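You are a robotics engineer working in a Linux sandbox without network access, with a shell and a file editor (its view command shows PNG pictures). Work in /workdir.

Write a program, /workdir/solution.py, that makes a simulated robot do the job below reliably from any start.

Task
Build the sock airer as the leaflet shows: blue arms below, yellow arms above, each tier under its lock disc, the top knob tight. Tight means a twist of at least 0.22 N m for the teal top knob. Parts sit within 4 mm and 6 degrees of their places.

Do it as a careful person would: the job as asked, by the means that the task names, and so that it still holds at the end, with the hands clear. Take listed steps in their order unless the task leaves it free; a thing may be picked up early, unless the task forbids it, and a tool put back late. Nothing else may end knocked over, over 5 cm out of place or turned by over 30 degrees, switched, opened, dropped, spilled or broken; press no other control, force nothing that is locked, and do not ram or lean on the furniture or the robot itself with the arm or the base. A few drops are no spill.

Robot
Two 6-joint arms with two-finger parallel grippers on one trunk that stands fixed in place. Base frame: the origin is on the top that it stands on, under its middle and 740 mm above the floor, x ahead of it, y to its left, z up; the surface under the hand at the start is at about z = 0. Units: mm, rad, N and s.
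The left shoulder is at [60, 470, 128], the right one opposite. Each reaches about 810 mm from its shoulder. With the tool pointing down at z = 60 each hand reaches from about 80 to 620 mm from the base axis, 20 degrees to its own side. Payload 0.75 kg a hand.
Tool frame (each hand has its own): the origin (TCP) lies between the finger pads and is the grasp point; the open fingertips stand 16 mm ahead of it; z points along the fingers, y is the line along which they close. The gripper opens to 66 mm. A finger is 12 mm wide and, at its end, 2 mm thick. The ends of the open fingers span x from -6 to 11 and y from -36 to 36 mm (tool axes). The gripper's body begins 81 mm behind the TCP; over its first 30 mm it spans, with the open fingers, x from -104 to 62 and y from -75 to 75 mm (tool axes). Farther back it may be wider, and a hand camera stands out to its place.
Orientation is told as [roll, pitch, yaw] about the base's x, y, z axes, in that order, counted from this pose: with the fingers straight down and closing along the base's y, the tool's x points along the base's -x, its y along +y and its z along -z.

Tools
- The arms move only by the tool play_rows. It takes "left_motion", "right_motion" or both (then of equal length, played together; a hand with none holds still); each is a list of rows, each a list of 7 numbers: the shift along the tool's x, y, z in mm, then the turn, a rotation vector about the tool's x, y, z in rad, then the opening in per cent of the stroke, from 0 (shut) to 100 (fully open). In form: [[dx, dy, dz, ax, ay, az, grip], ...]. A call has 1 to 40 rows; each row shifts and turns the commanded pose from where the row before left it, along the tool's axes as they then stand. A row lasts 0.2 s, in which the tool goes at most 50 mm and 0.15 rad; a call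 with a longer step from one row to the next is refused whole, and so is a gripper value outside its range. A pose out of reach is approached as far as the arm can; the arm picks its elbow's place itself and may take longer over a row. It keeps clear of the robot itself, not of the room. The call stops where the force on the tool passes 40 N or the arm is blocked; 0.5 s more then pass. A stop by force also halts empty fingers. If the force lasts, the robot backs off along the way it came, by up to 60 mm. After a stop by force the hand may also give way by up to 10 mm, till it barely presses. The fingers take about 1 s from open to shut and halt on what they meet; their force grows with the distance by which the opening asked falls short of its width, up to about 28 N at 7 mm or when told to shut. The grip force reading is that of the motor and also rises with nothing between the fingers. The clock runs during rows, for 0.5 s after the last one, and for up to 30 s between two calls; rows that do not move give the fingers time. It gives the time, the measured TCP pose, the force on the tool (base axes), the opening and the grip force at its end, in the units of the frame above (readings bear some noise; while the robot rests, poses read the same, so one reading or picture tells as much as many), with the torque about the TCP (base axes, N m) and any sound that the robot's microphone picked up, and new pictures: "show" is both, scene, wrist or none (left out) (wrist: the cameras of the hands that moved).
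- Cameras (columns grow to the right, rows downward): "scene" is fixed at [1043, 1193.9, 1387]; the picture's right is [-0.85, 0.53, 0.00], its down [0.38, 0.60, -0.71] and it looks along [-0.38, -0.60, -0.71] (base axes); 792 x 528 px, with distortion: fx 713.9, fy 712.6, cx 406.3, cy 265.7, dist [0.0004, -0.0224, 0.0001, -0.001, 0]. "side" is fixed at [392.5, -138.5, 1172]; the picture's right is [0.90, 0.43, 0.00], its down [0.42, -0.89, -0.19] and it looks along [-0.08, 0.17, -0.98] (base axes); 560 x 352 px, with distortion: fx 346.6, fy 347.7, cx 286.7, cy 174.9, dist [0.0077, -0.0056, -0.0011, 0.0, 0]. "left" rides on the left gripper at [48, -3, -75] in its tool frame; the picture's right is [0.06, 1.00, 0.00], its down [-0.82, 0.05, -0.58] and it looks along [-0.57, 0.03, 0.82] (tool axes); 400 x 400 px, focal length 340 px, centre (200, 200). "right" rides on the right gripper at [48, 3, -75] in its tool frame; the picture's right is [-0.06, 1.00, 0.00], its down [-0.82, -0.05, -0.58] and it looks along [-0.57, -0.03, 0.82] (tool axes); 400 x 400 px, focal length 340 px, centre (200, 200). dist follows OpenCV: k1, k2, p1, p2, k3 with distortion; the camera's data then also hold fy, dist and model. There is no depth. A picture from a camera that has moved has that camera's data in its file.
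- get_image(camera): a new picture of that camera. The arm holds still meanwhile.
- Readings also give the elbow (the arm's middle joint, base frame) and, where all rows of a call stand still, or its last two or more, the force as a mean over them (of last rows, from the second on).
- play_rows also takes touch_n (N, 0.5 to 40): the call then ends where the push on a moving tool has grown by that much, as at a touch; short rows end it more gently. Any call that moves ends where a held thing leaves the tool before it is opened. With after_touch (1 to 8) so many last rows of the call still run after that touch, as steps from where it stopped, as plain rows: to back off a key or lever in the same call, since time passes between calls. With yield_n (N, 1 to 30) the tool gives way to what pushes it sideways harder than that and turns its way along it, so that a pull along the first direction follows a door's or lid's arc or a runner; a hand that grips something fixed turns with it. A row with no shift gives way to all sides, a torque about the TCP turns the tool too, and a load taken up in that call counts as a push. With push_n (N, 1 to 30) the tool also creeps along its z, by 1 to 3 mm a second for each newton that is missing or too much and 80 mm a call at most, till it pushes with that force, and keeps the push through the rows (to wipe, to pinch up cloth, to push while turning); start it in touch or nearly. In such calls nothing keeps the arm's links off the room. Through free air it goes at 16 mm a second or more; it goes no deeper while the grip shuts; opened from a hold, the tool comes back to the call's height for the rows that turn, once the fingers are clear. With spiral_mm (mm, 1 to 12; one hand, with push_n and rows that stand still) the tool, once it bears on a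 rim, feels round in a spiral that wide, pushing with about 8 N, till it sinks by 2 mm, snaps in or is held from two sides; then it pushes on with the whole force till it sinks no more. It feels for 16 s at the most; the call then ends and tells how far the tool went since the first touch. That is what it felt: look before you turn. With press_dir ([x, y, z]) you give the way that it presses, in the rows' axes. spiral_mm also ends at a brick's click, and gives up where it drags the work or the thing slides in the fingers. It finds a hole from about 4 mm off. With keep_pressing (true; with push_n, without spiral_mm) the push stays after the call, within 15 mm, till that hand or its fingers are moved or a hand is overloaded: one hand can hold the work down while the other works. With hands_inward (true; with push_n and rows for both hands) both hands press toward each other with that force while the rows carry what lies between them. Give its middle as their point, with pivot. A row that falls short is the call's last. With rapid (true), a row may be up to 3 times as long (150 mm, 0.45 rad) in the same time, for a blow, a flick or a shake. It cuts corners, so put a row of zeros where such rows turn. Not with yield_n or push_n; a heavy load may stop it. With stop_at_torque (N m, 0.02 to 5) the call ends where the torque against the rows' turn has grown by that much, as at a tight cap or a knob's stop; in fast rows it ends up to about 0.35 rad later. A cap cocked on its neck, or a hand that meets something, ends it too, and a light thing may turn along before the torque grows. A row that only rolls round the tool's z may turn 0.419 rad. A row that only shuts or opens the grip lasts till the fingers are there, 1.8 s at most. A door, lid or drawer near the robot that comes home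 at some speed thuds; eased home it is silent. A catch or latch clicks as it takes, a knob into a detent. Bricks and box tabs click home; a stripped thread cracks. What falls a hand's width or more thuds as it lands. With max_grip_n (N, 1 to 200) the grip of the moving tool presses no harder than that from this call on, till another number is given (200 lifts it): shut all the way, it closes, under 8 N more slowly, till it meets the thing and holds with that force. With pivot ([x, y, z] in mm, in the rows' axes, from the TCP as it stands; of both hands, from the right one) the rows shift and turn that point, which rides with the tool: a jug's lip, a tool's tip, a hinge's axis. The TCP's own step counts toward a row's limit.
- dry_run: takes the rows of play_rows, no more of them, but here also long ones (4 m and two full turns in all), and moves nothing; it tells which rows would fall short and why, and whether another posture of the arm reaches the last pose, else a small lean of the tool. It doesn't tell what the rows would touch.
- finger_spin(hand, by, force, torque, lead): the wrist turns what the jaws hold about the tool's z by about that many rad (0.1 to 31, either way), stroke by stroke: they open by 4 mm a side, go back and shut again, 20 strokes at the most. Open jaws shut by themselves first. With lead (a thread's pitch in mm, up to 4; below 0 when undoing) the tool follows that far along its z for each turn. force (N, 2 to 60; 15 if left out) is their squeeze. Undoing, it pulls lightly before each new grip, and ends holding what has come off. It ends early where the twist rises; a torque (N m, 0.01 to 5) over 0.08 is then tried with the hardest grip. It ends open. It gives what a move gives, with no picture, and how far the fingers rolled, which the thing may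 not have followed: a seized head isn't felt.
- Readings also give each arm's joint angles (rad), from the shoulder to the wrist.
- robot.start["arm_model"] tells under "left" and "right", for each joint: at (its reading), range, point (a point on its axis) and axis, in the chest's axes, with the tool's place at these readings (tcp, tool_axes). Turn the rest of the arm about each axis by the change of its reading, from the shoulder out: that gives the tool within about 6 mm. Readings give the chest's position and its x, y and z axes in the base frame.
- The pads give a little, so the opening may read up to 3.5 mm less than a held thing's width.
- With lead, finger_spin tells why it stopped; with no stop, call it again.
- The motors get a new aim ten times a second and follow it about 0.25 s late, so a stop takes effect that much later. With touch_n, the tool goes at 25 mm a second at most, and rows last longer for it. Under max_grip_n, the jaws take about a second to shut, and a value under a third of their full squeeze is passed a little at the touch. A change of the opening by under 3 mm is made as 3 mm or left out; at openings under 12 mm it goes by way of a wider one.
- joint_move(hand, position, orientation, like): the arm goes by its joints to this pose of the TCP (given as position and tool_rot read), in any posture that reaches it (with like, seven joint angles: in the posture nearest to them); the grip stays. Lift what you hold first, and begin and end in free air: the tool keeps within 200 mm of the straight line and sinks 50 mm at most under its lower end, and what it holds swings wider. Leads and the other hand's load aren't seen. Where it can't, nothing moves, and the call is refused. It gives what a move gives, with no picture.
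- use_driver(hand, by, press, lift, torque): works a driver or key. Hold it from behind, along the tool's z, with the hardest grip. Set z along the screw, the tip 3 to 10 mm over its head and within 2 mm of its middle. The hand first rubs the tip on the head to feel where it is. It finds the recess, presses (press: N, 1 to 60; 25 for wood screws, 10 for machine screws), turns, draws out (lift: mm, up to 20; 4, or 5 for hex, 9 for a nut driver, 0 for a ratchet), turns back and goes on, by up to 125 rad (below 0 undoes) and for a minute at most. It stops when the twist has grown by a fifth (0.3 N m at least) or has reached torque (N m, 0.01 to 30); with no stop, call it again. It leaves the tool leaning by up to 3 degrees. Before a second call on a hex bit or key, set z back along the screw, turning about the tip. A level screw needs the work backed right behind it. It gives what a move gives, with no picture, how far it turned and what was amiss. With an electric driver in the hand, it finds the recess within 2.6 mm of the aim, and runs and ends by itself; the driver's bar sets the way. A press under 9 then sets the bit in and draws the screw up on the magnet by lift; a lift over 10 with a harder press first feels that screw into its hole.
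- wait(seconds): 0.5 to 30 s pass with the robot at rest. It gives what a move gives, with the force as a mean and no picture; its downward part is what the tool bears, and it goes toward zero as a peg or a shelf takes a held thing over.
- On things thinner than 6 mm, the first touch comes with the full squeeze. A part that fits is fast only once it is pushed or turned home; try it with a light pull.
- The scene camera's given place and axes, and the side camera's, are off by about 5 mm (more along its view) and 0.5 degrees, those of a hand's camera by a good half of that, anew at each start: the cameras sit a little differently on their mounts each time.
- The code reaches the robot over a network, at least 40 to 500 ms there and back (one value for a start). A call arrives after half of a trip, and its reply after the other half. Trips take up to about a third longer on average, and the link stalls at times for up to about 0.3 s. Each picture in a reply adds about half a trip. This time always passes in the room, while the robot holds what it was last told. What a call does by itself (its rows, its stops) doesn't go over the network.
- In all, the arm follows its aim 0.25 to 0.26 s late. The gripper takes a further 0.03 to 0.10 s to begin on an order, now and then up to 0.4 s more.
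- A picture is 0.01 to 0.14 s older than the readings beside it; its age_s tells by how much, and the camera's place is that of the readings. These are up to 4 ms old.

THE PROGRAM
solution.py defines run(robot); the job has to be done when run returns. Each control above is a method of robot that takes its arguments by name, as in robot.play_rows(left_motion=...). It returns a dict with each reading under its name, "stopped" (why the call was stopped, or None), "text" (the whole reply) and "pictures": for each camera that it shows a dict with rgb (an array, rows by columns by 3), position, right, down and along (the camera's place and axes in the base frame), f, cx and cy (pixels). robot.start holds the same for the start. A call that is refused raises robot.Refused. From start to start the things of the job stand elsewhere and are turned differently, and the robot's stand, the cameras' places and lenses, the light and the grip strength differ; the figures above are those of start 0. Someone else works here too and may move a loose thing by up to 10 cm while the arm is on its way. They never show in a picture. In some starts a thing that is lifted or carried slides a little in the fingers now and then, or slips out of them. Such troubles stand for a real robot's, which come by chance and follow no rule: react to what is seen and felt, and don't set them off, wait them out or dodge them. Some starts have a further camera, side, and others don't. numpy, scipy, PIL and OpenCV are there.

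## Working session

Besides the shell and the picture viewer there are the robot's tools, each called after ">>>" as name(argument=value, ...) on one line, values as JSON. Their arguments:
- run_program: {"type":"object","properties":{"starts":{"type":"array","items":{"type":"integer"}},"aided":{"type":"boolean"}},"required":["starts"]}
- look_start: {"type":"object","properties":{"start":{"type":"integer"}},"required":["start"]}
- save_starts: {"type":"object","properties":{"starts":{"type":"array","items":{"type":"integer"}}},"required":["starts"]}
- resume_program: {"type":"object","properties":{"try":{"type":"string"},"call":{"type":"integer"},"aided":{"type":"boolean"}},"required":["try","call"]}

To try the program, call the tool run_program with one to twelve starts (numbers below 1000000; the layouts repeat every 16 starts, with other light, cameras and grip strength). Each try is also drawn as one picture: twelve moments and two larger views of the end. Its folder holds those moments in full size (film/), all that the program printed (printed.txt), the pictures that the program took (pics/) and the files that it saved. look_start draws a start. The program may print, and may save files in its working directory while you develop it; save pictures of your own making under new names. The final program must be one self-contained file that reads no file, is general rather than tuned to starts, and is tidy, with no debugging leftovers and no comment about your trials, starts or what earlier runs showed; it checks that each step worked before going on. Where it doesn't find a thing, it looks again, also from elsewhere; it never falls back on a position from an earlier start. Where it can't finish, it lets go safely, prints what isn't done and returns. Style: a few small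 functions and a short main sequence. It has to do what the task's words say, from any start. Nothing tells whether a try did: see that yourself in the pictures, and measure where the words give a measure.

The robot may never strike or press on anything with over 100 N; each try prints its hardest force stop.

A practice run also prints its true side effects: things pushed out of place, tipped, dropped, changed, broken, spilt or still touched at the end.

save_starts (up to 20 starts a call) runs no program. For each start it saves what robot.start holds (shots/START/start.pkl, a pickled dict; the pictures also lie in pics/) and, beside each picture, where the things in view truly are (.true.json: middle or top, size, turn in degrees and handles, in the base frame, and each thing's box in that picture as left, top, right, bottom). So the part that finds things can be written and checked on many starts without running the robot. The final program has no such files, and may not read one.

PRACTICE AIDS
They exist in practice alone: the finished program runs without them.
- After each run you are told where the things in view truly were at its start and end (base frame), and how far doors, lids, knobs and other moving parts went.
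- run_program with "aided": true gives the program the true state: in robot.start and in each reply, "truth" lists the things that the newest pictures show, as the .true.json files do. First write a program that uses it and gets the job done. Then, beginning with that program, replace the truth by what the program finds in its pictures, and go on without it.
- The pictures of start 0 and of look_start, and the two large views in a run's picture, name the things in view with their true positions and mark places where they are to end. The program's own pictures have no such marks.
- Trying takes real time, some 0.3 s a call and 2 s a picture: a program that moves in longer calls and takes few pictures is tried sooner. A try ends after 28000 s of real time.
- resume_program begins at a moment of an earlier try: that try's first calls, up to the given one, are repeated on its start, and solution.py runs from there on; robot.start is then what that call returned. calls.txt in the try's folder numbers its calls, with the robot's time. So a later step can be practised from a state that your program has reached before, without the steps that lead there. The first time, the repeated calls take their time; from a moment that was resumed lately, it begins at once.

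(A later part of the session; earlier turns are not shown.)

```bash
cd /workdir; cat src/p3_world.py
```

```text
# ---------------------------------------------------------------- what is known of the world

class Belief:
    """One Gaussian over the errors of the arms and cameras and the poses of all things."""

    def __init__(self):
        self.mean, self.cov, self.things, self.fixtures = np.zeros(0), np.zeros((0, 0)), [], []

    def add(self, spread):
        start = len(self.mean)
        self.mean, self.cov = np.pad(self.mean, (0, len(spread))), np.pad(self.cov, (0, len(spread)))
        index = np.arange(start, len(self.mean))
        self.forget(index, spread)
        return index

    def forget(self, index, spread):
        self.mean[index] = self.cov[index] = self.cov[:, index] = 0
        self.cov[index, index] = np.square(spread)

    def blur(self, index, spread, keep=1.0):
        self.mean[index] *= keep
        self.cov[index] *= keep
        self.cov[:, index] *= keep
        self.cov[index, index] += np.square(spread)

    def near(self, a, b, reach):
        """The things that, seen from above, come within reach of the line from a to b."""
        way = (b - a)[:2]
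        places = np.array([thing.place()[:2] for thing in self.things]).reshape(-1, 2) - a[:2]
        far = norm(places - np.outer(np.clip(places @ way / (way @ way + 1e-9), 0, 1), way), axis=1)
        return [thing for thing, off in zip(self.things, far) if off < reach + thing.shape.size + 30]


class Fixture:
    """Something that only stands in the way."""

    def __init__(self, shape, T=np.eye(4)):
        self.shape, self.pose = shape, T.copy


def clear_of(mask, pixels):
    """Which pixels lie in the picture and outside the mask."""
    ok = ((pixels > 2) & (pixels < np.array(mask.shape[::-1]) - 3)).all(-1)
    ok[ok] = ~mask[pixels[ok][:, 1].astype(int), pixels[ok][:, 0].astype(int)]
    return ok


def spread(mm, degrees):
    return np.r_[np.broadcast_to(mm, 3), np.broadcast_to(degrees, 3) * DEG]


class Thing:
    """A rigid thing that stands in the room or rides on a parent (a hand or another thing)."""

    def __init__(self, belief, name, shape, local, doubt, parent=None):
        self.belief, self.name, self.shape, self.parent, self.base = belief, name, shape, parent, local
        self.index, self.vote, self.score, self.hold, self.home, self.failures = belief.add(doubt), 0.0, (0, 0), np.eye(4), None, 0

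    def local(self):
        error = self.belief.mean[self.index]
        return self.base @ pose(error[:3], error[3:])

    def pose(self):
        return self.parent.pose() @ self.local() if self.parent else self.local()

    def place(self):
        return self.pose()[:3, 3]

    def slope(self):
        """How the belief's entries shift and turn this thing."""
        T, J = self.pose(), np.zeros((6, len(self.belief.mean)))
        if self.parent:
            J = lever(T[:3, 3] - self.parent.pose()[:3, 3]) @ self.parent.slope()
        J[:, self.index] += both(T)
        return J

    def put(self, local, doubt, parent=None, about=np.eye(4)):
        self.base, self.parent = local, parent
        self.belief.forget(self.index, 0)
        self.loosen(doubt, about)

    def loosen(self, doubt, about=np.eye(4)):
        """Adds doubt, given in the axes of a pose in the thing's own frame."""
        shifts = lever(-about[:3, 3]) @ both(about) * doubt
        self.belief.cov[np.ix_(self.index, self.index)] += shifts @ shifts.T


class Camera(Thing):
    """A hand's camera."""

    def __init__(self, hand, picture):
        mount = inv(hand.aim) @ axes_pose(picture['position'], picture['right'], picture['down'], picture['along'])
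        super().__init__(hand.belief, hand.side, None, mount, spread([2, 2, 3.2], 0.35), hand)
        self.focal, self.centre, self.size = picture['f'], np.array([picture['cx'], picture['cy']]) - 0.5, picture['rgb'].shape[:2]
        self.tints = []

    def project(self, points, eye):
        local = (points - eye[..., None, :3, 3]) @ eye[..., :3, :3]
        return local[..., :2] / np.maximum(local[..., 2:], 1) * self.focal + self.centre

    def cover(self, bodies):
        """The mask of convex bodies that are given by points in the tool's frame."""
        mask = np.zeros(self.size, np.uint8)
        for points in bodies:
            cv2.fillConvexPoly(mask, cv2.convexHull(self.project(points, self.local()).clip(-9e3, 9e3).astype(np.int32)), 1)
        return cv2.dilate(mask, np.ones((11, 11))) > 0


class View:
    """A hand camera's picture, and the fitting of the things' edges to it."""

    def __init__(self, picture, camera, mask):
        self.camera, self.belief, self.rgb, self.mask = camera, camera.belief, picture['rgb'], mask
        self.image = cv2.GaussianBlur(self.rgb.astype(np.float32), (0, 0), 0.7)
        self.project = camera.project

    def sample(self, pixels, image=None):
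        pixels = pixels.astype(np.float32)
        return cv2.remap(self.image if image is None else image, pixels[..., 0], pixels[..., 1], cv2.INTER_LINEAR,
                         borderMode=cv2.BORDER_REPLICATE)

    def outline(self, thing, T=None):
        """The thing's visible edge points: in its own frame, as pixels, and their normals in the picture."""
        eye, T = self.camera.pose(), thing.pose() if T is None else T
        edges = thing.shape.outline(apply(inv(T), eye[:3, 3]))
        edges = edges[clear_of(self.mask, self.project(apply(T, edges[:, :3]), eye))]
        for other in self.belief.near(T[:3, 3], eye[:3, 3], thing.shape.size):
            back = inv(T if other is thing else other.pose())
            edges = edges[~other.shape.hides(apply(back @ T, edges[:, :3]), apply(back, eye[:3, 3]))]
        edges = edges[np.unique(self.project(apply(T, edges[:, :3]), eye) // 2.5 @ [1, 1000], return_index=True)[1]]
        points = apply(T, edges[:, :3])
        pixels = self.project(points, eye)
        along = unit(self.project(points + 0.1 * edges[:, 3:] @ T[:3, :3].T, eye) - pixels)
        return edges[:, :3], pixels, np.c_[along[:, 1], -along[:, 0]]

    def edges(self, pixels, normals, reach):
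        """How far along its normal each point lies from an edge in the picture, and how clear that edge is."""
        steps = np.arange(-reach - 1, reach + 1.01, 0.5)
        across = pixels[:, None] + steps[:, None] * normals[:, None]
        profile = sum(self.sample(across + side * normals[:, None, ::-1] * [-1, 1]) for side in (-1, 0, 1)) / 3
        profile = 2.5 * profile - 1.5 * profile.mean(-1, keepdims=True)
        slope, steps = norm(profile[:, 2:] - profile[:, :-2], axis=2), steps[2:-2]
        before, middle, after = slope[:, :-2], slope[:, 1:-1], slope[:, 2:]
        score = ((middle >= before) & (middle > after)) * np.sqrt(middle) * np.exp(-0.5 * (steps / reach) ** 2)
        best = np.arange(len(pixels)), score.argmax(1)
        bend = np.minimum(before[best] - 2 * middle[best] + after[best], -1e-6)
        offset = steps[best[1]] + 0.25 * np.clip((before[best] - after[best]) / bend, -1, 1)
        return offset, np.clip((middle[best] - 3) / 8, 0, 1) * (score[best] > 0)

    def match(self, thing):
        """The share of the thing's visible edge points that lie on edges of the picture, and their number."""
        local, pixels, normals = self.outline(thing)
        if len(pixels) < 8:
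            return 0.0, len(pixels)
        offset, clear = self.edges(pixels, normals, 3)
        offset = offset * np.sign(((pixels - pixels.mean(0)) * normals).sum(1))
        offset = offset - np.clip(np.median(offset), -0.7, 0.7)
        scale = self.camera.focal / norm(apply(thing.pose(), local) - self.camera.place(), axis=1)
        return np.mean((abs(offset) < 0.6 + 0.3 * scale) * clear), len(pixels)

    def evidence(self, thing, local, targets, normals, clear, width):
        """Normal equations that pull a thing's edge points onto their targets."""
        eye, T = self.camera.pose(), thing.pose()
        points = apply(T, local)
        pixels = self.project(points, eye)
        miss = ((targets - pixels) * normals).sum(1)
        rate = np.stack([((self.project(points + 0.01 * axis, eye) - pixels) * normals).sum(1) * 100 for axis in (X, Y, Z)], 1)
        swell = np.sign(((pixels - pixels.mean(0)) * normals).sum(1)) * (0.2 + 0.2 * norm(rate, axis=1))
        rate = np.c_[rate, np.cross(points - points.mean(0), rate), swell]
        weight = clear / (1 + (miss / width) ** 2) ** 2 / 0.7 ** 2
        firm, pull = rate.T @ (rate * weight[:, None]), rate.T @ (weight * miss)
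        sight = points.mean(0) - eye[:3, 3]
        along, far = np.outer(unit(sight), unit(sight)), (norm(sight) / 150) ** 2
        floor = np.diag(np.r_[spread(0.15, 0.2), 1] ** 2)
        floor[:3, :3] += along * (0.7 * far) ** 2
        floor[3:6, 3:6] += (np.eye(3) - along) * (0.9 * DEG * far) ** 2
        soften = inv(np.eye(7) + firm @ floor)[:6]
        J = lever(points.mean(0) - T[:3, 3]) @ thing.slope() - lever(points.mean(0) - eye[:3, 3]) @ self.camera.slope()
        return J.T @ soften @ firm[:, :6] @ J, J.T @ soften @ pull

    def fit(self, things, prior, reaches, first=()):
        """Moves the belief's mean to where the things fit the picture; returns the information gained."""
        belief, firm = self.belief, np.zeros_like(self.belief.cov)
        for reach in reaches:
            pairs, first = list(first), ()
            for thing in things if not pairs else ():
                local, pixels, normals = self.outline(thing)
                if len(local) >= 8:
                    offset, clear = self.edges(pixels, normals, reach)
                    pairs.append((thing, local, pixels + offset[:, None] * normals, normals, clear, 0.35 * reach))
            for _ in range(2 if pairs else 0):
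                firm, pull = (sum(part) for part in zip(*[self.evidence(*pair) for pair in pairs]))
                pull = pull + firm @ (belief.mean - prior)
                belief.mean = prior + belief.cov @ np.linalg.solve(np.eye(len(prior)) + firm @ belief.cov, pull)
        return firm

    def doubt(self, thing):
        """How unsure the thing's place in the picture is (pixels), and its turn about its own axis (rad)."""
        eye, T = self.camera.pose(), thing.pose()
        J = thing.slope() - lever(T[:3, 3] - eye[:3, 3]) @ self.camera.slope()
        cov = J @ self.belief.cov @ J.T
        middle = T[:3, :3] @ thing.shape.outline(apply(inv(T), eye[:3, 3]))[:, :3].mean(0)
        across = eye[:3, :2].T @ lever(middle)[:3]
        far = norm(T[:3, 3] + middle - eye[:3, 3])
        return np.sqrt(np.linalg.eigvalsh(across @ cov @ across.T)[-1]) * self.camera.focal / far, np.sqrt(T[:3, 2] @ cov[3:, 3:] @ T[:3, 2])

    def guesses(self, thing, within, count=3):
        """The best places for the thing within its doubt, each as edge points with their targets."""
        pixels_off, turn_off = self.doubt(thing)
        span, turn_span = min(3 * pixels_off, within), min(2.5 * turn_off, SIXTH / 2) * (thing.shape.period > 0)
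        step = max(1.5, span / 20)
        blurred = cv2.GaussianBlur(self.image, (0, 0), 0.6 * step)
        slopes = [cv2.Sobel(blurred, -1, *d) * (step / 12) * ~self.mask[..., None] for d in ((1, 0), (0, 1))]
        grid = np.arange(-(span // step), span // step + 1) * step
        shifts, found = np.stack(np.meshgrid(grid, grid), -1).reshape(-1, 2), []
        for angle in np.arange(-(turn_span // (5 * DEG)), turn_span // (5 * DEG) + 1) * 5 * DEG:
            local, pixels, normals = (a[::1 + len(a) // 200] for a in self.outline(thing, thing.pose() @ pose(turn=angle * Z)))
            if len(local) < 8:
                continue
            gx, gy = (self.sample(pixels + shifts[:, None], slope) for slope in slopes)
            on, off = gx * normals[:, :1] + gy * normals[:, 1:], gx * normals[:, 1:] - gy * normals[:, :1]
            score = (norm(on, axis=2).clip(0, 8) - norm(off, axis=2).clip(0, 8)).mean(1)
            score *= np.exp(-0.02 * (norm(shifts, axis=1) / pixels_off) ** 2)
            found += [(score[i], np.r_[shifts[i] / step, angle / (4 * DEG)], local, pixels + shifts[i], normals) for i in np.argsort(-score)[:12]]
        kept = []
        for guess in sorted(found, key=lambda g: -g[0]):
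            if len(kept) < count and all(norm(guess[1] - other[1]) > 2.5 for other in kept):
                kept.append(guess)
        return [(thing, local, targets, normals, np.ones(len(local)), 1e3) for _, _, local, targets, normals in kept]

    def see(self, things, least=0.45, within=60):
        """Updates the belief with each of the things that the picture shows; returns those."""
        belief, seen = self.belief, []
        for thing in things:
            thing.score = 0, 0
            if len(self.outline(thing)[0]) < 20:
                continue
            prior, tries = belief.mean.copy(), []
            for guess in [()] + [[g] for g in self.guesses(thing, within)]:
                belief.mean = prior.copy()
                firm = self.fit([thing], prior, (3, 4, 3, 2, 2), guess)
                change = belief.mean - prior
                surprise = change @ np.linalg.solve(belief.cov + 1e-12 * np.eye(len(prior)), change)
                share, count = self.match(thing)
                tries.append((share - 0.003 * surprise, count, belief.mean, firm))
            score, count, mean, firm = max(tries, key=lambda t: t[0] * min(1, t[1] / 30))
            belief.mean = prior
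            thing.score = score, count
            if score >= least and count >= 20:
                cov = np.linalg.solve(np.eye(len(prior)) + belief.cov @ firm, belief.cov)
                belief.mean, belief.cov = mean, (cov + cov.T) / 2
                seen.append(thing)
        return seen
```

```bash
cd /workdir; cat src/p4_hand.py src/p5_plan.py
```

```text
# ---------------------------------------------------------------- the arms

DOWN = np.diag([-1.0, 1.0, -1.0])
FINGER = np.array([[x, y, z] for xs, ys, z in (((-2, 8.2), (0, 1.5), 16.5), ((-20, 17.5), (5, 24), -30), ((-30, 23), (8, 37), -58))
                   for x in xs for y in ys], float)
JOINT_WEIGHT = np.array([450, 450, 330, 150, 200, 100])
SLACK = spread(0.9, 0.2)
ARM_DOUBT = np.r_[np.array([1.5, 0.6, 0.6, 3, 2.2, 3.5]) * DEG, spread(4, 0.4), 1.5, 1.5, 1.5, 0.3 * DEG, SLACK]


class Linkage:
    """The arm's joints: waist, shoulder, elbow, forearm roll, wrist pitch, wrist roll."""

    def __init__(self, start, side):
        model = start['arm_model'][side]
        point = np.array(model['point'])
        self.shoulder = point[1] + start['chest position']
        self.upper, self.fore, self.tool = norm(point[3] - point[1]), norm(point[5] - point[3]), norm(model['tcp'] - point[5])
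        outward = np.cross(model['axis'][1], Z)
        self.crook = np.arctan2((point[3] - point[1]) @ outward, (point[3] - point[1]) @ Z) - model['at'][1]
        self.low, self.high = np.array(model['range'])[[0, 1, 3, 4, 5, 6]].T

    def chain(self, q):
        """Elbow, wrist, the tool's pose and the six joint axes, for one or many postures."""
        q = np.asarray(q, float)
        waist = spin(2, q[..., 0])
        fore = waist @ spin(1, q[..., 1] + q[..., 2])
        rolled = fore @ spin(2, q[..., 3])
        R = rolled @ spin(1, q[..., 4]) @ spin(2, q[..., 5])
        elbow = self.shoulder + self.upper * (waist @ spin(1, q[..., 1] + self.crook))[..., 2]
        wrist = elbow + self.fore * fore[..., 2]
        T = np.zeros(q.shape[:-1] + (4, 4))
        T[..., :3, :3], T[..., :3, 3], T[..., 3, 3] = R, wrist + self.tool * R[..., 2], 1
        return elbow, wrist, T, np.stack([waist[..., 2], waist[..., 1], waist[..., 1], fore[..., 2], rolled[..., 1], R[..., 2]], -1)

    def forward(self, q):
        return self.chain(q)[2]

    def jacobian(self, q):
        elbow, wrist, T, axes = self.chain(q)
        return np.vstack([np.cross(axes.T, T[:3, 3] - [self.shoulder, self.shoulder, elbow, wrist, wrist, wrist]).T, axes])

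    def inverse(self, T):
        """The elbow-up posture for one or many poses; the arm is stretched out where it falls short."""
        to = T[..., :3, 3] - self.tool * T[..., :3, 2] - self.shoulder
        far = norm(to, axis=-1)
        bend = np.arccos(np.clip((far ** 2 - self.upper ** 2 - self.fore ** 2) / (2 * self.upper * self.fore), -1, 1))
        lean = np.arctan2(norm(to[..., :2], axis=-1), to[..., 2]) - np.arctan2(self.fore * np.sin(bend), self.upper + self.fore * np.cos(bend))
        waist = np.arctan2(to[..., 1], to[..., 0])
        W = spin(1, -lean - bend) @ spin(2, -waist) @ T[..., :3, :3]
        return np.stack([waist, lean - self.crook, bend + self.crook, np.arctan2(W[..., 1, 2], W[..., 0, 2]),
                         np.arccos(W[..., 2, 2].clip(-1, 1)), np.arctan2(W[..., 2, 1], -W[..., 2, 0])], -1)

    def margin(self, q):
        """How far (rad) postures stay from the joints' ends and from a straight elbow or wrist."""
        low = np.maximum(self.low, [-9, -9, self.crook + 0.2, -9, 0.15, -9])
        return np.minimum(q - low, self.high - q).min(-1)


class Hand:
    """One arm with its gripper and camera. Poses are true ones: the arm's own errors are learnt and allowed for."""

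    def __init__(self, robot, belief, side):
        self.robot, self.belief, self.side = robot, belief, side
        self.links, self.index = Linkage(robot.start, side), belief.add(ARM_DOUBT)
        self.motors, self.held, self.other, self.parked, self.stick = None, None, None, False, np.zeros((2, 6))
        self.read(robot.start)
        self.aim, self.aim_known, self.opening = self.links.forward(self.motors), False, self.width
        self.camera = Camera(self, robot.start['pictures'][side])

    def read(self, reply):
        T = pose(reply[self.side + '_position'], Rotation.from_euler('xyz', reply[self.side + '_tool_rot']).as_matrix() @ DOWN)
        motors = self.links.inverse(T)
        if self.motors is not None:
            keep = np.exp(-norm((motors - self.motors) * [3, 3, 3, 1.5, 1.5, 0.7]))
            self.stick *= keep ** 0.3
            self.belief.blur(self.index[-6:], SLACK * np.sqrt(1 - keep ** 2), keep)
        self.motors, self.width, self.reply = motors, reply[self.side + '_grip_width'], reply
        self.force, self.torque = np.array(reply[self.side + '_force']), np.array(reply[self.side + '_ft_torque'])

    def flex(self, q):
        """How the errors of the mount and the links, and the slack, shift and turn the tool."""
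        elbow, wrist, T, axes = self.links.chain(q)
        out = T[:3, 3] - self.links.shoulder
        lengths = np.pad(np.c_[unit(elbow - self.links.shoulder), unit(wrist - elbow), axes[:, 1]], ((0, 3), (0, 0)))
        sag = lever(out)[:, 3:] @ axes[:, 1] * (norm((wrist - self.links.shoulder)[:2]) - 400) / 200
        return np.c_[lever(out), lengths, sag, np.eye(6)]

    def pose(self):
        errors = self.belief.mean[self.index]
        if getattr(self, 'known', (None,))[0] != (errors.tobytes(), self.motors.tobytes()):
            q = self.motors + errors[:6]
            flex = self.flex(q) @ errors[6:]
            self.known = (errors.tobytes(), self.motors.tobytes()), moved(self.links.forward(q), flex[:3], flex[3:])
        return self.known[1].copy()

    def slope(self):
        q, J = self.motors + self.belief.mean[self.index[:6]], np.zeros((6, len(self.belief.mean)))
        J[:, self.index] = np.c_[self.links.jacobian(q), self.flex(q)]
        return J

    def motors_for(self, T):
        errors = self.belief.mean[self.index]
        flex = self.flex(self.links.inverse(T)) @ errors[6:]
        return self.links.inverse(moved(T, -flex[:3], -flex[3:])) - errors[:6]

    def lag(self, q):
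        """How far each joint stays off its aim when it has last moved up (row 0) or down (row 1)."""
        out = norm((self.links.chain(q)[1] - self.links.shoulder)[:2])
        return np.array([[-2.7, 0.023 * out - 4.9, 0, -3, -3, -3], [3, 0.08 * out - 4.2, 14, 3, 3, 3]]) / 1000 + self.stick

    def rows(self, aims):
        """Rows that take the commanded pose through these aims; the robot rounds them, so they are given rounded."""
        rows = []
        for aim in aims:
            start = self.aim
            far, angle = gap(start, aim)
            count = int(max(far / 48, angle / 0.145)) + 1
            for k in range(count):
                step = inv(self.aim) @ between(start, aim, (k + 1) / count)
                shift, turn = step[:3, 3].round(1), turn_of(step).round(4)
                self.aim = self.aim @ pose(shift, turn)
                rows.append([float(v) for v in (*shift, *turn, np.clip(self.opening / 0.66, 0, 100))])
        return rows

    def play(self, aims, **options):
        """Plays the aims; returns why the robot stopped, if it did."""
        lead, rows = self.links.inverse(self.aim) - self.motors, self.rows(aims)
        for k in range(0, len(rows), 40):
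            self.read(self.robot.play_rows(**{self.side + '_motion': rows[k:k + 40]}, **options))
            if self.reply['stopped'] or 'out of reach' in self.reply['text']:
                self.aim, self.aim_known = self.links.forward(self.motors + lead), False
                return self.reply['stopped'] or 'out of reach'
        return None

    def follow(self, path, learn=0.0, **options):
        """Takes the tool through these poses, aiming each joint beyond its friction; one that need not move is left alone."""
        postures = np.array([self.motors] + [self.motors_for(T) for T in path])
        idle = abs(postures - self.motors).max(0) * JOINT_WEIGHT < 0.35
        aims, way, rest = [], np.sign(postures[-1] - postures[0]), self.links.inverse(self.aim)
        for last, q in zip(postures, postures[1:]):
            way = np.where(abs(q - last) > 3e-4, np.sign(q - last), way)
            aims.append(np.where(idle, rest, q - np.where(way > 0, *self.lag(q))))
        stopped = self.play(self.links.forward(aims), **options)
        if not stopped:
            self.stick += learn * np.clip(self.motors - q, -0.008, 0.008) * np.array([way > 0, way < 0]) * ~idle
        return stopped

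    def glide(self, T, step=25, learn=0.0, **options):
        """Goes straight to a pose, slowing down on the way."""
        start = self.pose()
        far, angle = gap(start, T)
        count = int(1.5 * max(far / step, angle / 0.1)) + 3
        return self.follow([between(start, T, share) for share in np.sin(np.linspace(0, np.pi / 2, count + 1)[1:])], learn, **options)

    def miss(self, T, point=(0, 0, 0)):
        """How far a point of the tool's frame is from where it would be with the tool at T."""
        return apply(self.pose(), point) - apply(T, point)

    def reach(self, T, within=1.0, step=25, point=(0, 0, 0), height=0.3):
        """Goes straight to a pose in free air and corrects until the point is there; its height counts for less."""
        for _ in range(5):
            if self.glide(T, step, 0.4) not in (None, 'out of reach'):
                raise Trouble('the %s hand met something' % self.side)
            if norm(self.miss(T, point) * [1, 1, height]) < within and gap(self.pose(), T)[1] < DEG:
                return

    def jump(self, T):
        """A move by the joints in free air, after which the commanded pose is known again."""
        aim = self.links.forward(self.motors_for(T))
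        angles = Rotation.from_matrix(aim[:3, :3] @ DOWN).as_euler('xyz')
        self.read(self.robot.joint_move(hand=self.side, position=aim[:3, 3].tolist(), orientation=angles.tolist()))
        self.aim, self.aim_known = aim, True

    def grip(self, opening, **options):
        self.opening = opening
        self.play([self.aim] * 2, **options)

    def fingers(self):
        """Each finger's corners in the tool's frame."""
        return [(FINGER + self.width / 2 * Y) * [1, side, 1] for side in (1, -1)]

    def look(self):
        """A picture; the fingertips in it tell how the camera sits, till that is known."""
        view = View(self.robot.get_image(camera=self.side)['pictures'][self.side], self.camera, np.zeros(self.camera.size, bool))
        if self.belief.cov[self.camera.index, self.camera.index].max() > 0.7 and not self.held:
            view.see([Thing(self.belief, 'finger', FINGERTIP, np.diag([1, side, 1, 1]) @ pose(self.width / 2 * Y), spread(0.15, 0.1), self)
                      for side in (1, -1)], 0.75)
        view.mask = self.camera.cover(self.fingers())
        return view

# ---------------------------------------------------------------- finding room to move

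FINGER_BALLS = np.array([[2.5, 1, 13, 3], [8.5, 1, 13, 3], [1, 4, 3, 5], [9, 4, 3, 5], [-2, 8, -10, 7], [11, 8, -10, 7],
                         [-6, 14, -27, 11], [12, 14, -27, 11], [-10, 19, -50, 15], [20, 19, -50, 15]], float)
BODY_BALLS = np.array([[x, y, -95, 23] for x in (-14, 12) for y in (-56, -28, 0, 28, 56)]
                      + [[44, 0, -90, 20], [-50, 0, -118, 20], [-86, 0, -114, 33], [0, 0, -140, 48], [0, 0, -195, 45]], float)
CHANCE = np.random.default_rng(0)


def tool_turn(yaw, lean):
    """The tool pointing down with its x along this yaw, and its body leaning away from its x."""
    return spin(2, yaw + np.pi) @ spin(1, lean) @ DOWN


def clearance(hand, postures, opening, skip=(), load=True):
    """How far the arm, its gripper and what it holds stay from everything else, for each posture."""
    elbow, wrist, T, _ = hand.links.chain(postures)
    balls = np.vstack([(FINGER_BALLS + [0, opening / 2, 0, 0]) * [1, side, 1, 1] for side in (1, -1)] + [BODY_BALLS])
    if hand.held and load:
        balls = np.vstack([balls, np.pad(apply(hand.held.local(), hand.held.shape.skin), ((0, 0), (0, 1)))])
    forearm = np.moveaxis(np.linspace(elbow, wrist, 6)[:-1], 0, 1)
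    points = np.concatenate([apply(T, balls[:, :3]), forearm], 1)
    radii = np.broadcast_to(np.r_[balls[:, 3], np.full(5, 42)], points.shape[:2])
    room = np.full(points.shape[:2], 40.0)
    for thing in hand.belief.things + hand.belief.fixtures:
        if thing is not hand.held and thing not in skip:
            local, skin = apply(inv(thing.pose()), points), thing.shape.skin
            close = (np.maximum(local - skin.max(0), skin.min(0) - local).max(-1) < radii + 40)
            room[close] = np.minimum(room[close], thing.shape.distance(local[close]) - radii[close])
    return room.min(1)


def between_postures(a, b, step):
    return np.linspace(a, b, 2 + int(norm((b - a) * JOINT_WEIGHT) / step))


def route(hand, goal, wanted=22):
    """Postures that lead to the goal in straight joint moves, well clear of everything, or None."""
    links = hand.links
    ends = np.array([links.inverse(hand.pose()), goal])
    opening = max(hand.width, hand.opening)
    tight = clearance(hand, ends, opening)

    def free(postures):
        away = norm((postures[:, None] - ends) * JOINT_WEIGHT, axis=2)
        return clearance(hand, postures, opening) > np.minimum(wanted, (tight + 0.12 * away).min(1)) - 2

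    if free(between_postures(*ends, 20)).all():
        return ends[1:]
    for count in (150, 600):
        share = CHANCE.uniform(-0.4, 1.4, (count, 1)).clip(0, 1)
        shake = CHANCE.normal(size=(count, 6)) * [0.25, 0.3, 0.3, 0.2, 0.25, 0.5] * CHANCE.uniform(0.15, 1.2, (count, 1))
        shake[:, 4] -= shake[:, 1] + shake[:, 2]
        vias = ends[0] + share * (ends[1] - ends[0]) + shake
        vias = vias[(links.margin(vias) > 0.05) & (links.forward(vias)[:, 2, 2] < -0.4)]
        nodes = np.vstack([ends, vias[free(vias)]])
        cost, sound = norm((nodes[:, None] - nodes) * JOINT_WEIGHT, axis=2) + 80, set()
        for _ in range(count * 2):
            _, before = dijkstra(cost, indices=1, return_predecessors=True)
            path = [0]
            while path[-1] > 1 or path == [0]:
                path.append(before[path[-1]])
            if path[-1] < 0:
                break
            for a, b in zip(path, path[1:]):
                if (a, b) not in sound and not free(between_postures(nodes[a], nodes[b], 20)).all():
                    cost[a, b] = cost[b, a] = np.inf
                    break
                sound.add((a, b))
            else:
                return nodes[path[1:]]
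    return None


def travel(hand, T):
    """Takes the tool to a pose through free air."""
    if not hand.other.parked:
        park(hand.other)
    hand.parked = False
    vias = route(hand, hand.links.inverse(T))
    if vias is None:
        raise Trouble('no free way for the %s hand' % hand.side)
    for via in vias:
        start = hand.links.inverse(hand.pose())
        count = 2 + int(max(norm((via - start) * JOINT_WEIGHT) / 40, abs(via - start).max() / 0.1))
        share = (1 - np.cos(np.linspace(0, np.pi, count + 1)[1:, None])) / 2
        if hand.follow(hand.links.forward(start + share * (via - start))) not in (None, 'out of reach'):
            raise Trouble('the %s hand met something' % hand.side)


def park(hand):
    hand.other.parked, was = True, hand.other.parked
    travel(hand, pose(hand.links.shoulder + [250, 0, 170], DOWN))
    if not hand.aim_known:
        hand.jump(hand.pose())
    hand.parked, hand.other.parked = True, was


def strain(hand, poses, opening, least, **options):
    """A cost for standing at each pose: it grows near the arm's limits and near things, and is infinite beyond them."""
    postures = hand.links.inverse(poses)
    margin = hand.links.margin(postures)
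    cost, ok = np.full(len(poses), np.inf), margin > 0.03
    if ok.any():
        room = clearance(hand, postures[ok], opening, **options)
        cost[ok] = np.where(room > least, 2 * np.exp(-margin[ok] / 0.12) + np.exp(-(room - least) / 5), np.inf)
    return cost


def look_at(hand, point, far, slant=0.0, heading=None):
    """A picture of a point from this far and about this slant from above, the camera on the side of the heading."""
    yaw, lean = (a.ravel() for a in np.meshgrid(np.arange(24) * 15 * DEG, np.arange(-30, 50, 7.5) * DEG))
    poses, mount = np.tile(np.eye(4), (len(yaw), 1, 1)), hand.camera.local()
    poses[:, :3, :3] = tool_turn(yaw, lean)
    sight = mount[:3, :3] @ unit(np.array([0, -0.12, 1]))
    poses[:, :3, 3] = point - poses[:, :3, :3] @ (mount[:3, 3] + far * sight)
    hand.opening = 0 if hand.held else 66
    cost = strain(hand, poses, 66, 25) + 4 * abs(np.arccos(-(poses[:, :3, :3] @ sight)[:, 2]) - slant)
    if heading is None:
        cost += norm((hand.links.inverse(poses) - hand.motors) * JOINT_WEIGHT, axis=1) / 400
    else:
        cost += abs(wrap(yaw - heading))
    if np.isinf(cost.min()):
        raise Trouble('no place to look from')
    travel(hand, poses[cost.argmin()])
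    return hand.look()
```

```bash
cd /workdir; cat src/p6_find.py src/p8_main.py
```

```text
# ---------------------------------------------------------------- finding the parts

TABLE = np.array([[-110, -600], [540, 620]])
SWEEP = [(200, 0, 0, 10), (390, 70, 70, 10), (340, 330, -60, 0), (270, 500, 140, 20), (190, 260, 0, 15), (10, 220, 100, 0)]
CELL = 2.0


def likeness(view, colour):
    """How well each pixel has this colour, from 0 to 1."""
    def rise(value, low, high):
        return np.clip((value - low) / (high - low), 0, 1)

    r, g, b = np.moveaxis(view.image + 1, -1, 0)
    hue = (g - b) / np.maximum(r - b, 12)
    view.camera.tints.append(np.median(np.r_[hue[(r > 1.25 * b) & (hue < 0.62) & (r > 60)], 0.45]))
    hue = hue - np.percentile(view.camera.tints, 30)
    return {'pale': rise(b / r, 0.74, 0.86) * rise(b / r, 1.45, 1.3) * rise(g, 50, 70),
            'teal': rise(g / r, 1.1, 1.3) * rise(b / g, 1.18, 1.08),
            'blue': rise(b / r, 1.15, 1.35) * rise(b / g, 1.05, 1.15),
            'yellow': rise(hue, 0.14, 0.28) * rise((g - b) / r, 0.15, 0.25) * rise(r / g, 0.9, 1),
            'wood': rise(hue, 0.04, 0.1) * rise(b / r, 0.8, 0.72)}[colour].astype(np.float32)


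def scan(view, shape, rest):
    """Poses, like rest but for place and yaw, where the picture has the shape's colour and size, and whether it shows it all."""
    solid, eye = shape.solids[0], view.camera.pose()
    middle = apply(rest, solid.middle)
    floor = np.stack(np.meshgrid(*[np.arange(*span, CELL) for span in TABLE.T], [middle[2] + solid.half[2] / 2], indexing='ij'), -1)[:, :, 0]
    pixels = view.project(floor, eye)
    shown = clear_of(view.mask, pixels).astype(np.float32)
    colour = view.sample(pixels, likeness(view, shape.colour)) * shown
    steps = np.arange(-(count := int((norm(solid.half[:2]) + solid.radius + 14) / CELL)), count + 1) * CELL
    j, i, wide, high = cv2.boundingRect((cv2.blur(colour, (4, 4)) > 0.5).astype(np.uint8))
    floor, shown, colour = (a[max(0, i - count):i + high + count, max(0, j - count):j + wide + count] for a in (floor, shown, colour))
    patch = np.stack(np.meshgrid(steps, steps, [0], indexing='ij'), -1)[:, :, 0]
    scores, whole, yaws = [], [], [0.0] if solid.radius else np.arange(0, np.pi, (10 if shape is HOLDER else 4) * DEG)
    for yaw in yaws:
        out = Solid(-solid.half - 99 * Z, solid.half + 99 * Z, solid.radius).distance(patch @ spin(2, yaw))
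        core, band = ((a / a.sum()).astype(np.float32) for a in (out < 0, (out > 2) & (out < 12)))
        inner, outer, inner_shown, outer_shown = (cv2.filter2D(a, -1, k, borderType=0) for a in (colour, shown) for k in (core, band))
        scores.append((inner - outer * inner_shown / (outer_shown + 0.01)) / np.sqrt(inner_shown.clip(0.3)))
        whole.append(outer_shown > (0.985 if shape.period > np.pi else 0.7))
    best, found = np.max(scores, 0), []
    peaks = np.argwhere((best > 0.4) & (best == cv2.dilate(best, np.ones((13, 13)))))
    for i, j in sorted(peaks, key=lambda peak: -best[tuple(peak)])[:8]:
        k = np.argmax([score[i, j] for score in scores])
        found.append((best[i, j], pose(floor[i, j] * [1, 1, 0], yaws[k] * Z) @ pose(-middle * [1, 1, 0]) @ rest, whole[k][i, j]))
    return found


def middle_of(shape, T):
    return apply(T, shape.solids[0].middle)


def vacant(belief, shape, T):
    """Whether the middle of a shape at this pose is clear of all that is known."""
    middle = middle_of(shape, T)
    column = middle + np.outer([-20, 0, 20], Z) * (middle[2] > 25)
    return all(other.shape.distance(apply(inv(other.pose()), column)).min() > (-1 if other.shape is ROOM else 14)
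               for other in belief.things + belief.fixtures[:1])


def poles_seen(view, holder, poles):
    """Tries both ways in which the poles may stand on their holder."""
    belief, tries = view.belief, []
    start = belief.mean, belief.cov
    for side in (35, -35):
        belief.mean, belief.cov = (a.copy() for a in start)
        for pole in poles:
            pole.put(pose((side if pole.shape is LONG_POLE else -side, 0, 16)), spread([0.7, 0.7, 0.2], [0.2, 0.2, 3]), holder)
        view.see(poles, 0.4, 6)
        tries.append((min(pole.score[0] for pole in poles), belief.mean, belief.cov, [pole.base for pole in poles]))
    worse, better = sorted(tries, key=lambda t: t[0])
    if better[0] < max(0.45, worse[0] + 0.15):
        return False
    _, belief.mean, belief.cov, bases = better
    for pole, base in zip(poles, bases):
        pole.base = base
    belief.things += poles
    return True


def discover(view, parts):
    """Looks in the picture for those of the parts whose place is not known; returns places worth a better look."""
    belief, leads = view.belief, []
    poles = [part for part in parts if not part.shape.colour and part not in belief.things]
    for shape in dict.fromkeys(part.shape for part in parts if part.shape.colour):
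        missing = [part for part in parts if part.shape is shape and part not in belief.things]
        for score, T, whole in scan(view, shape, pose(50 * Z * (shape.period > np.pi))) if missing else ():
            if missing and vacant(belief, shape, T):
                missing[0].put(T, spread([40, 40, 0.3], [0.3, 0.3, {0: 0, SIXTH: 20}.get(shape.period, 3)]))
                before = belief.mean, belief.cov
                if whole and view.see(missing[:1], 0.5 if shape in (HOLDER, FOOT, DISH, KNOB) else 0.65, 12) and (shape is not HOLDER or poles_seen(view, missing[0], poles)):
                    belief.things.append(missing.pop(0))
                else:
                    belief.mean, belief.cov = before
                    leads.append((score, shape, T))
    return leads


def glance(hands, point, *how):
    """A picture of a point by the nearer hand that can take it, with all known things in it measured."""
    for hand in sorted(hands, key=lambda hand: norm(hand.links.shoulder - point)):
        try:
            view = look_at(hand, point, *how)
        except Trouble:
            continue
        view.see([thing for thing in hand.belief.things if thing.shape.colour])
        return view
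    return None


def search(hands, parts, leads=()):
    """Looks over the table, and closer at all that may be a part, till the place of each part is known. Leads given come first."""
    belief, visited, early = hands[0].belief, [], 4 * len(leads)
    spots = [(hand, np.array([x, side * y, 0.0]), side * turn * DEG, slant * DEG) for hand, side in zip(hands, (1, -1)) for x, y, turn, slant in SWEEP]
    while missing := [part for part in parts if part not in belief.things]:
        leads = [(score - 0.3 * sum(norm(middle_of(shape, T) - point) < 30 for point in visited), shape, T) for score, shape, T in leads
                 if any(part.shape is shape for part in missing) and vacant(belief, shape, T)]
        if spots and not (leads and len(visited) < early):
            hand, point, turn, slant = spots.pop(0)
            view = glance([hand], point, 380, slant, np.arctan2(*(point - hand.links.shoulder)[1::-1]) + turn)
        elif leads and len(visited) < 30:
            _, shape, T = leads.pop(int(np.argmax([lead[0] for lead in leads])))
            again = sum(norm(middle_of(shape, T) - point) < 30 for point in visited)
            visited.append(middle_of(shape, T))
            high = shape is HOLDER
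            view = glance(hands, visited[-1] + 70 * high * Z, 330 if visited[1:] or not early else 400, 20 * DEG * (high or again > 0), CHANCE.uniform(0, 7) if again else None)
        else:
            raise Trouble('cannot find the ' + ', '.join(part.name for part in missing))
        leads += discover(view, parts) if view else []


def orient(hands, arms):
    """Turns each arm's frame so that it begins at the end under which the tab is seen."""
    for arm in arms:
        for attempt in range(6):
            if abs(arm.vote) < 0.3:
                heading = yaw_of(arm.pose()) + np.pi / 2 + np.pi * attempt
                view = glance(hands, middle_of(arm.shape, arm.pose()), 350, 35 * DEG, heading)
                for other in arms if view else ():
                    other.vote += tab_vote(view, other)
        if abs(arm.vote) < 0.3:
            raise Trouble('cannot tell the ends of a %s apart' % arm.name)
    for arm in arms:
        if arm.vote < 0:
            arm.put(arm.pose() @ pose(2 * arm.shape.solids[0].middle * X, np.pi * Z), spread([1, 1, 0.3], 0.3))
            arm.vote *= -1


def tab_vote(view, arm):
    """Sets the arm's ends by a picture from its side, and tells how much more its first end looks like the tab than the other does."""
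    T, eye, bar = arm.pose(), view.camera.pose(), arm.shape.solids[0]
    sight, shifts = unit(apply(inv(T), eye[:3, 3]) - bar.middle), np.arange(-14, 14.1)
    ends = np.array([(side * (bar.half[0] + out), 0, 5) for out in (-4, -2, 2, 4) for side in (-1, 1)]) + bar.middle
    pixels = view.project(apply(T, ends + shifts[:, None, None] * X), eye)
    if arm.score[0] < 0.45 or abs(sight[1]) < 0.4 or not clear_of(view.mask, pixels[8:-8]).all():
        return 0.0
    fits = view.sample(pixels, likeness(view, arm.shape.colour)) @ np.repeat([1, -1], 4)
    shift = shifts[fits > fits.max() - 0.5].mean()
    if abs(shift) > 2:
        arm.put(T := T @ pose(shift * X), spread([1.5, 1, 0.3], 0.3))
    tab = np.array([(x, 3.7 * np.sign(sight[1]), z) for x in (-2, 0, 2) for z in (-14, -12, -10)])
    patches = [tab, tab * [-1, 1, 1] + 2 * bar.middle * X, tab * [9, 1.2, 0] + bar.middle - Z]
    tones = np.log(view.sample(view.project(apply(T, patches), eye)).mean(1) + 8)
    first, other = norm((tones - 0.8 * tones.mean(1, keepdims=True))[:2] - (tones[2] - 0.8 * tones[2].mean()), axis=1)
    return (other - first) / (other + first + 0.1)


def inspect(hands, part):
    """Measures a part, and its turn, from close by; the shiny ones show well only from some sides."""
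    for attempt in range(8):
        part.loosen(spread([2, 2, 0.1], [0.1, 0.1, 15 * (part.shape.period == SIXTH)]))
        glance(hands, part.place() + part.shape.top * Z, 135, (20 + 15 * (attempt % 2)) * DEG, 2.4 * attempt if attempt else None)
        if part.score[0] > 0.72 - 0.03 * attempt:
            return
    raise Trouble('cannot see the %s well' % part.name)

# ---------------------------------------------------------------- the job

KIT = (('foot', FOOT, 1), ('dish', DISH, 1), ('long pole', LONG_POLE, 1), ('short pole', SHORT_POLE, 1), ('hub', HUB, 2), ('lock disc', DISC, 2),
       ('knob', KNOB, 1), ('blue arm', BLUE_ARM, 6), ('yellow arm', YELLOW_ARM, 6), ('pole holder', HOLDER, 1))
SMALL = (HUB, DISC, KNOB)


def survey(robot):
    """Finds all parts; returns the hands and the parts of each shape."""
    belief = Belief()
    hands = [Hand(robot, belief, side) for side in ('left', 'right')]
    hands[0].other, hands[1].other = hands[::-1]
    kit = {shape: [Thing(belief, name, shape, np.eye(4), spread(0, 0)) for _ in range(count)] for name, shape, count in KIT}
    belief.fixtures = [Fixture(ROOM), Fixture(UNSEEN)]
    for hand in hands:
        hand.jump(raised(hand.pose(), 270 - hand.pose()[2, 3]))
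    for hand in hands:
        park(hand)
    search(hands, sum(kit.values(), []))
    belief.fixtures.pop()
    for shape in (BLUE_ARM, YELLOW_ARM):
        orient(hands, kit[shape])
        slab = Shape([], [Solid((-10, -30, -50), (2 * shape.solids[0].half[0], 30, -22))])
        belief.fixtures += [Fixture(slab, arm.pose()) for arm in kit[shape]]
    return hands, kit


def leaflet(hands, kit):
    """The leaflet's steps: the part, what it goes on, its seat there and the depth of the fit."""
    (foot,), (dish,), (long,), (short,) = (kit[shape] for shape in (FOOT, DISH, LONG_POLE, SHORT_POLE))
    yield dish, foot, pose(22 * Z), 40
    for tier, (pole, base, height, shape) in enumerate(((long, foot, 34, BLUE_ARM), (short, long, 160, YELLOW_ARM))):
        hub, body, end = kit[HUB][tier], pole.shape.solids[0].half[2] * 2, pole.shape.top
        yield pole, base, pose(height * Z), base.shape.top + 2 - height
        yield hub, pole, pose(body * Z), end + 2 - body
        shoulder = min((hand.links.shoulder for hand in hands), key=lambda shoulder: norm(shoulder - kit[shape][0].place()))
        slots = sorted((pose(turn=k * SIXTH * Z) @ pose((18.85, 0, 24)) for k in range(6)), key=lambda slot: -norm(apply(hub.pose(), slot[:3, 3]) - shoulder))
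        for arm, slot in zip(kit[shape], slots):
            yield arm, hub, slot, 20
        yield kit[DISC][tier], pole, pose((body + 35) * Z), end + 2 - body - 35
    yield kit[KNOB][0], short, pose(132 * Z), 14


def nearest_first(kit, point):
    for parts in kit.values():
        parts.sort(key=lambda part: norm((part.place() - point)[:2]))


def in_the_way(kit, point):
    """The small parts that would lie under the airer at this point."""
    swept = kit[FOOT][0].belief.near(kit[FOOT][0].place(), point, 70)
    return [part for shape in SMALL for part in kit[shape] if norm((part.place() - point)[:2]) < (160 if part is kit[HUB][0] else 245)
            or part in swept and norm(part.place() - point) < norm(part.place() - kit[FOOT][0].place()) + 20]


def room_at(belief, point, skip):
    """How far a point on the table is from everything that stands on it."""
    column = point * [1, 1, 0] + np.outer([12, 30], Z)
    solids = [(inv(thing.pose()), solid) for thing in belief.things + belief.fixtures if thing not in skip for solid in thing.shape.solids]
    return min(solid.distance(apply(back, column)).min() for back, solid in solids if solid is not ROOM.solids[0])


def rehearse(hands, kit, site):
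    """What it would cost to build the airer with its foot at this pose."""
    belief, parts = hands[0].belief, sum(kit.values(), [])
    before = belief.mean.copy(), belief.cov.copy(), belief.things, [(part.base, part.parent) for part in parts]
    nearest_first(kit, site[:3, 3])
    costs = [0.3 * len(in_the_way(kit, site[:3, 3]))]
    belief.things = [thing for thing in belief.things if thing.shape not in SMALL]
    kit[FOOT][0].put(site, 0)
    for part, base, seat, depth in leaflet(hands, kit):
        if part.shape in SMALL:
            belief.things.append(part)
        else:
            costs.append(min(12, plan(hands, part, base.pose() @ seat, depth)[0]))
        part.put(seat, 0, base)
    belief.mean, belief.cov, belief.things, places = before
    for part, (base, parent) in zip(parts, places):
        part.base, part.parent = base, parent
    note('site', site[:2, 3], round(yaw_of(site) / DEG), np.round(costs, 1), sum(costs))
    return sum(costs)


def choose_site(hands, kit):
    """The pose of the foot at which both hands can best reach all that they have to."""
    here, skip = kit[FOOT][0].pose(), kit[FOOT] + [part for shape in SMALL for part in kit[shape]]
    points = [np.array([x, y, 0.0]) for x in (175, 205) for y in (-40, -10, 20, 50, 80)]
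    sites = [here] + [pose(point, SIXTH / 2 * Z) for point in points if room_at(hands[0].belief, point, skip) > 115]
    site = min(sites, key=lambda site: rehearse(hands, kit, site) + 1.5 * (site is not here))
    nearest_first(kit, site[:3, 3])
    return site


def free_spot(hands, part, site):
    """A pose on the table, away from the site and from other things, to which the part can be taken."""
    grid = np.array([[x, y, 0.0] for x in range(0, 500, 20) for y in range(-480, 481, 20)])
    on_table = np.any([grid[:, 0] < x - 0.1 * abs(grid[:, 1] - y) for x, y, _ in (middle_of(t.shape, t.pose()) for t in part.belief.things)], 0)
    grid = grid[on_table & (norm(grid - site[:3, 3], axis=1) > part.shape.size + 240)]
    spots = (pose(point) for point in sorted(grid, key=lambda point: norm(point - part.place()))
             if room_at(part.belief, point, [part]) > part.shape.size + 35)
    costs = [(plan(hands, part, spot, 20)[0] + k / 50, k, spot) for k, spot in enumerate(itertools.islice(spots, 30))]
    return min(costs)[2]


def put_back(hand):
    """Takes the held part back to where it came from."""
    local, parent = hand.held.home
    if parent:
        insert(hand, parent, local, 26)
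        release(hand, parent, local, 26)
    else:
        set_down(hand, local)


def recover(hands, kit, part):
    """After a step has failed: frees the hands and finds the part again."""
    belief = part.belief
    for hand in hands:
        if hand.held and abs(hand.width - part.shape.width) < 3.5:
            hand.glide(raised(hand.pose(), 20))
            return put_back(hand)
        if not hand.parked:
            part.put(part.pose(), 0) if hand.held else None
            let_go(hand, 50)
    gone = [thing for thing in belief.things if thing is part or part.parent in kit[HOLDER] and part.parent in (thing, thing.parent)]
    sought = part.parent if len(gone) > 1 else part
    belief.things = [thing for thing in belief.things if thing not in gone]
    note('GONE', [thing.name for thing in gone], sought.place())
    search(hands, gone, [(0.5, sought.shape, sought.pose())])
    note('FOUND', sought.place())
    if part.shape.period > np.pi:
        part.vote = 0
        orient(hands, [part])
    elif part.shape is FOOT:
        inspect(hands, part)


def persist(action, hands, kit, part, *how):
    """Does something with a part, and tries again if it fails."""
    while True:
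        try:
            return action(hands, part, *how)
        except Trouble as trouble:
            note('TROUBLE', trouble); tshow(None)
            part.failures += 1
            if part.failures > 4:
                raise
            print('Trying again:', trouble)
            recover(hands, kit, part)


def prepare(hands, kit):
    """Clears a site for the airer and stands the foot there."""
    foot = kit[FOOT][0]
    inspect(hands, foot)
    site = choose_site(hands, kit)
    for part in in_the_way(kit, site[:3, 3]):
        persist(move, hands, kit, part, free_spot(hands, part, site))
    for _ in range(3):
        note('FOOT', foot.place(), yaw_of(foot.pose()) / DEG, site[:3, 3], yaw_of(site) / DEG); tshow('foot')
        if norm(foot.place() - site[:3, 3]) > 12 or abs(wrap(yaw_of(foot.pose()) - yaw_of(site), SIXTH)) > 6 * DEG:
            persist(slide, hands, kit, foot, site)
            inspect(hands, foot)
```

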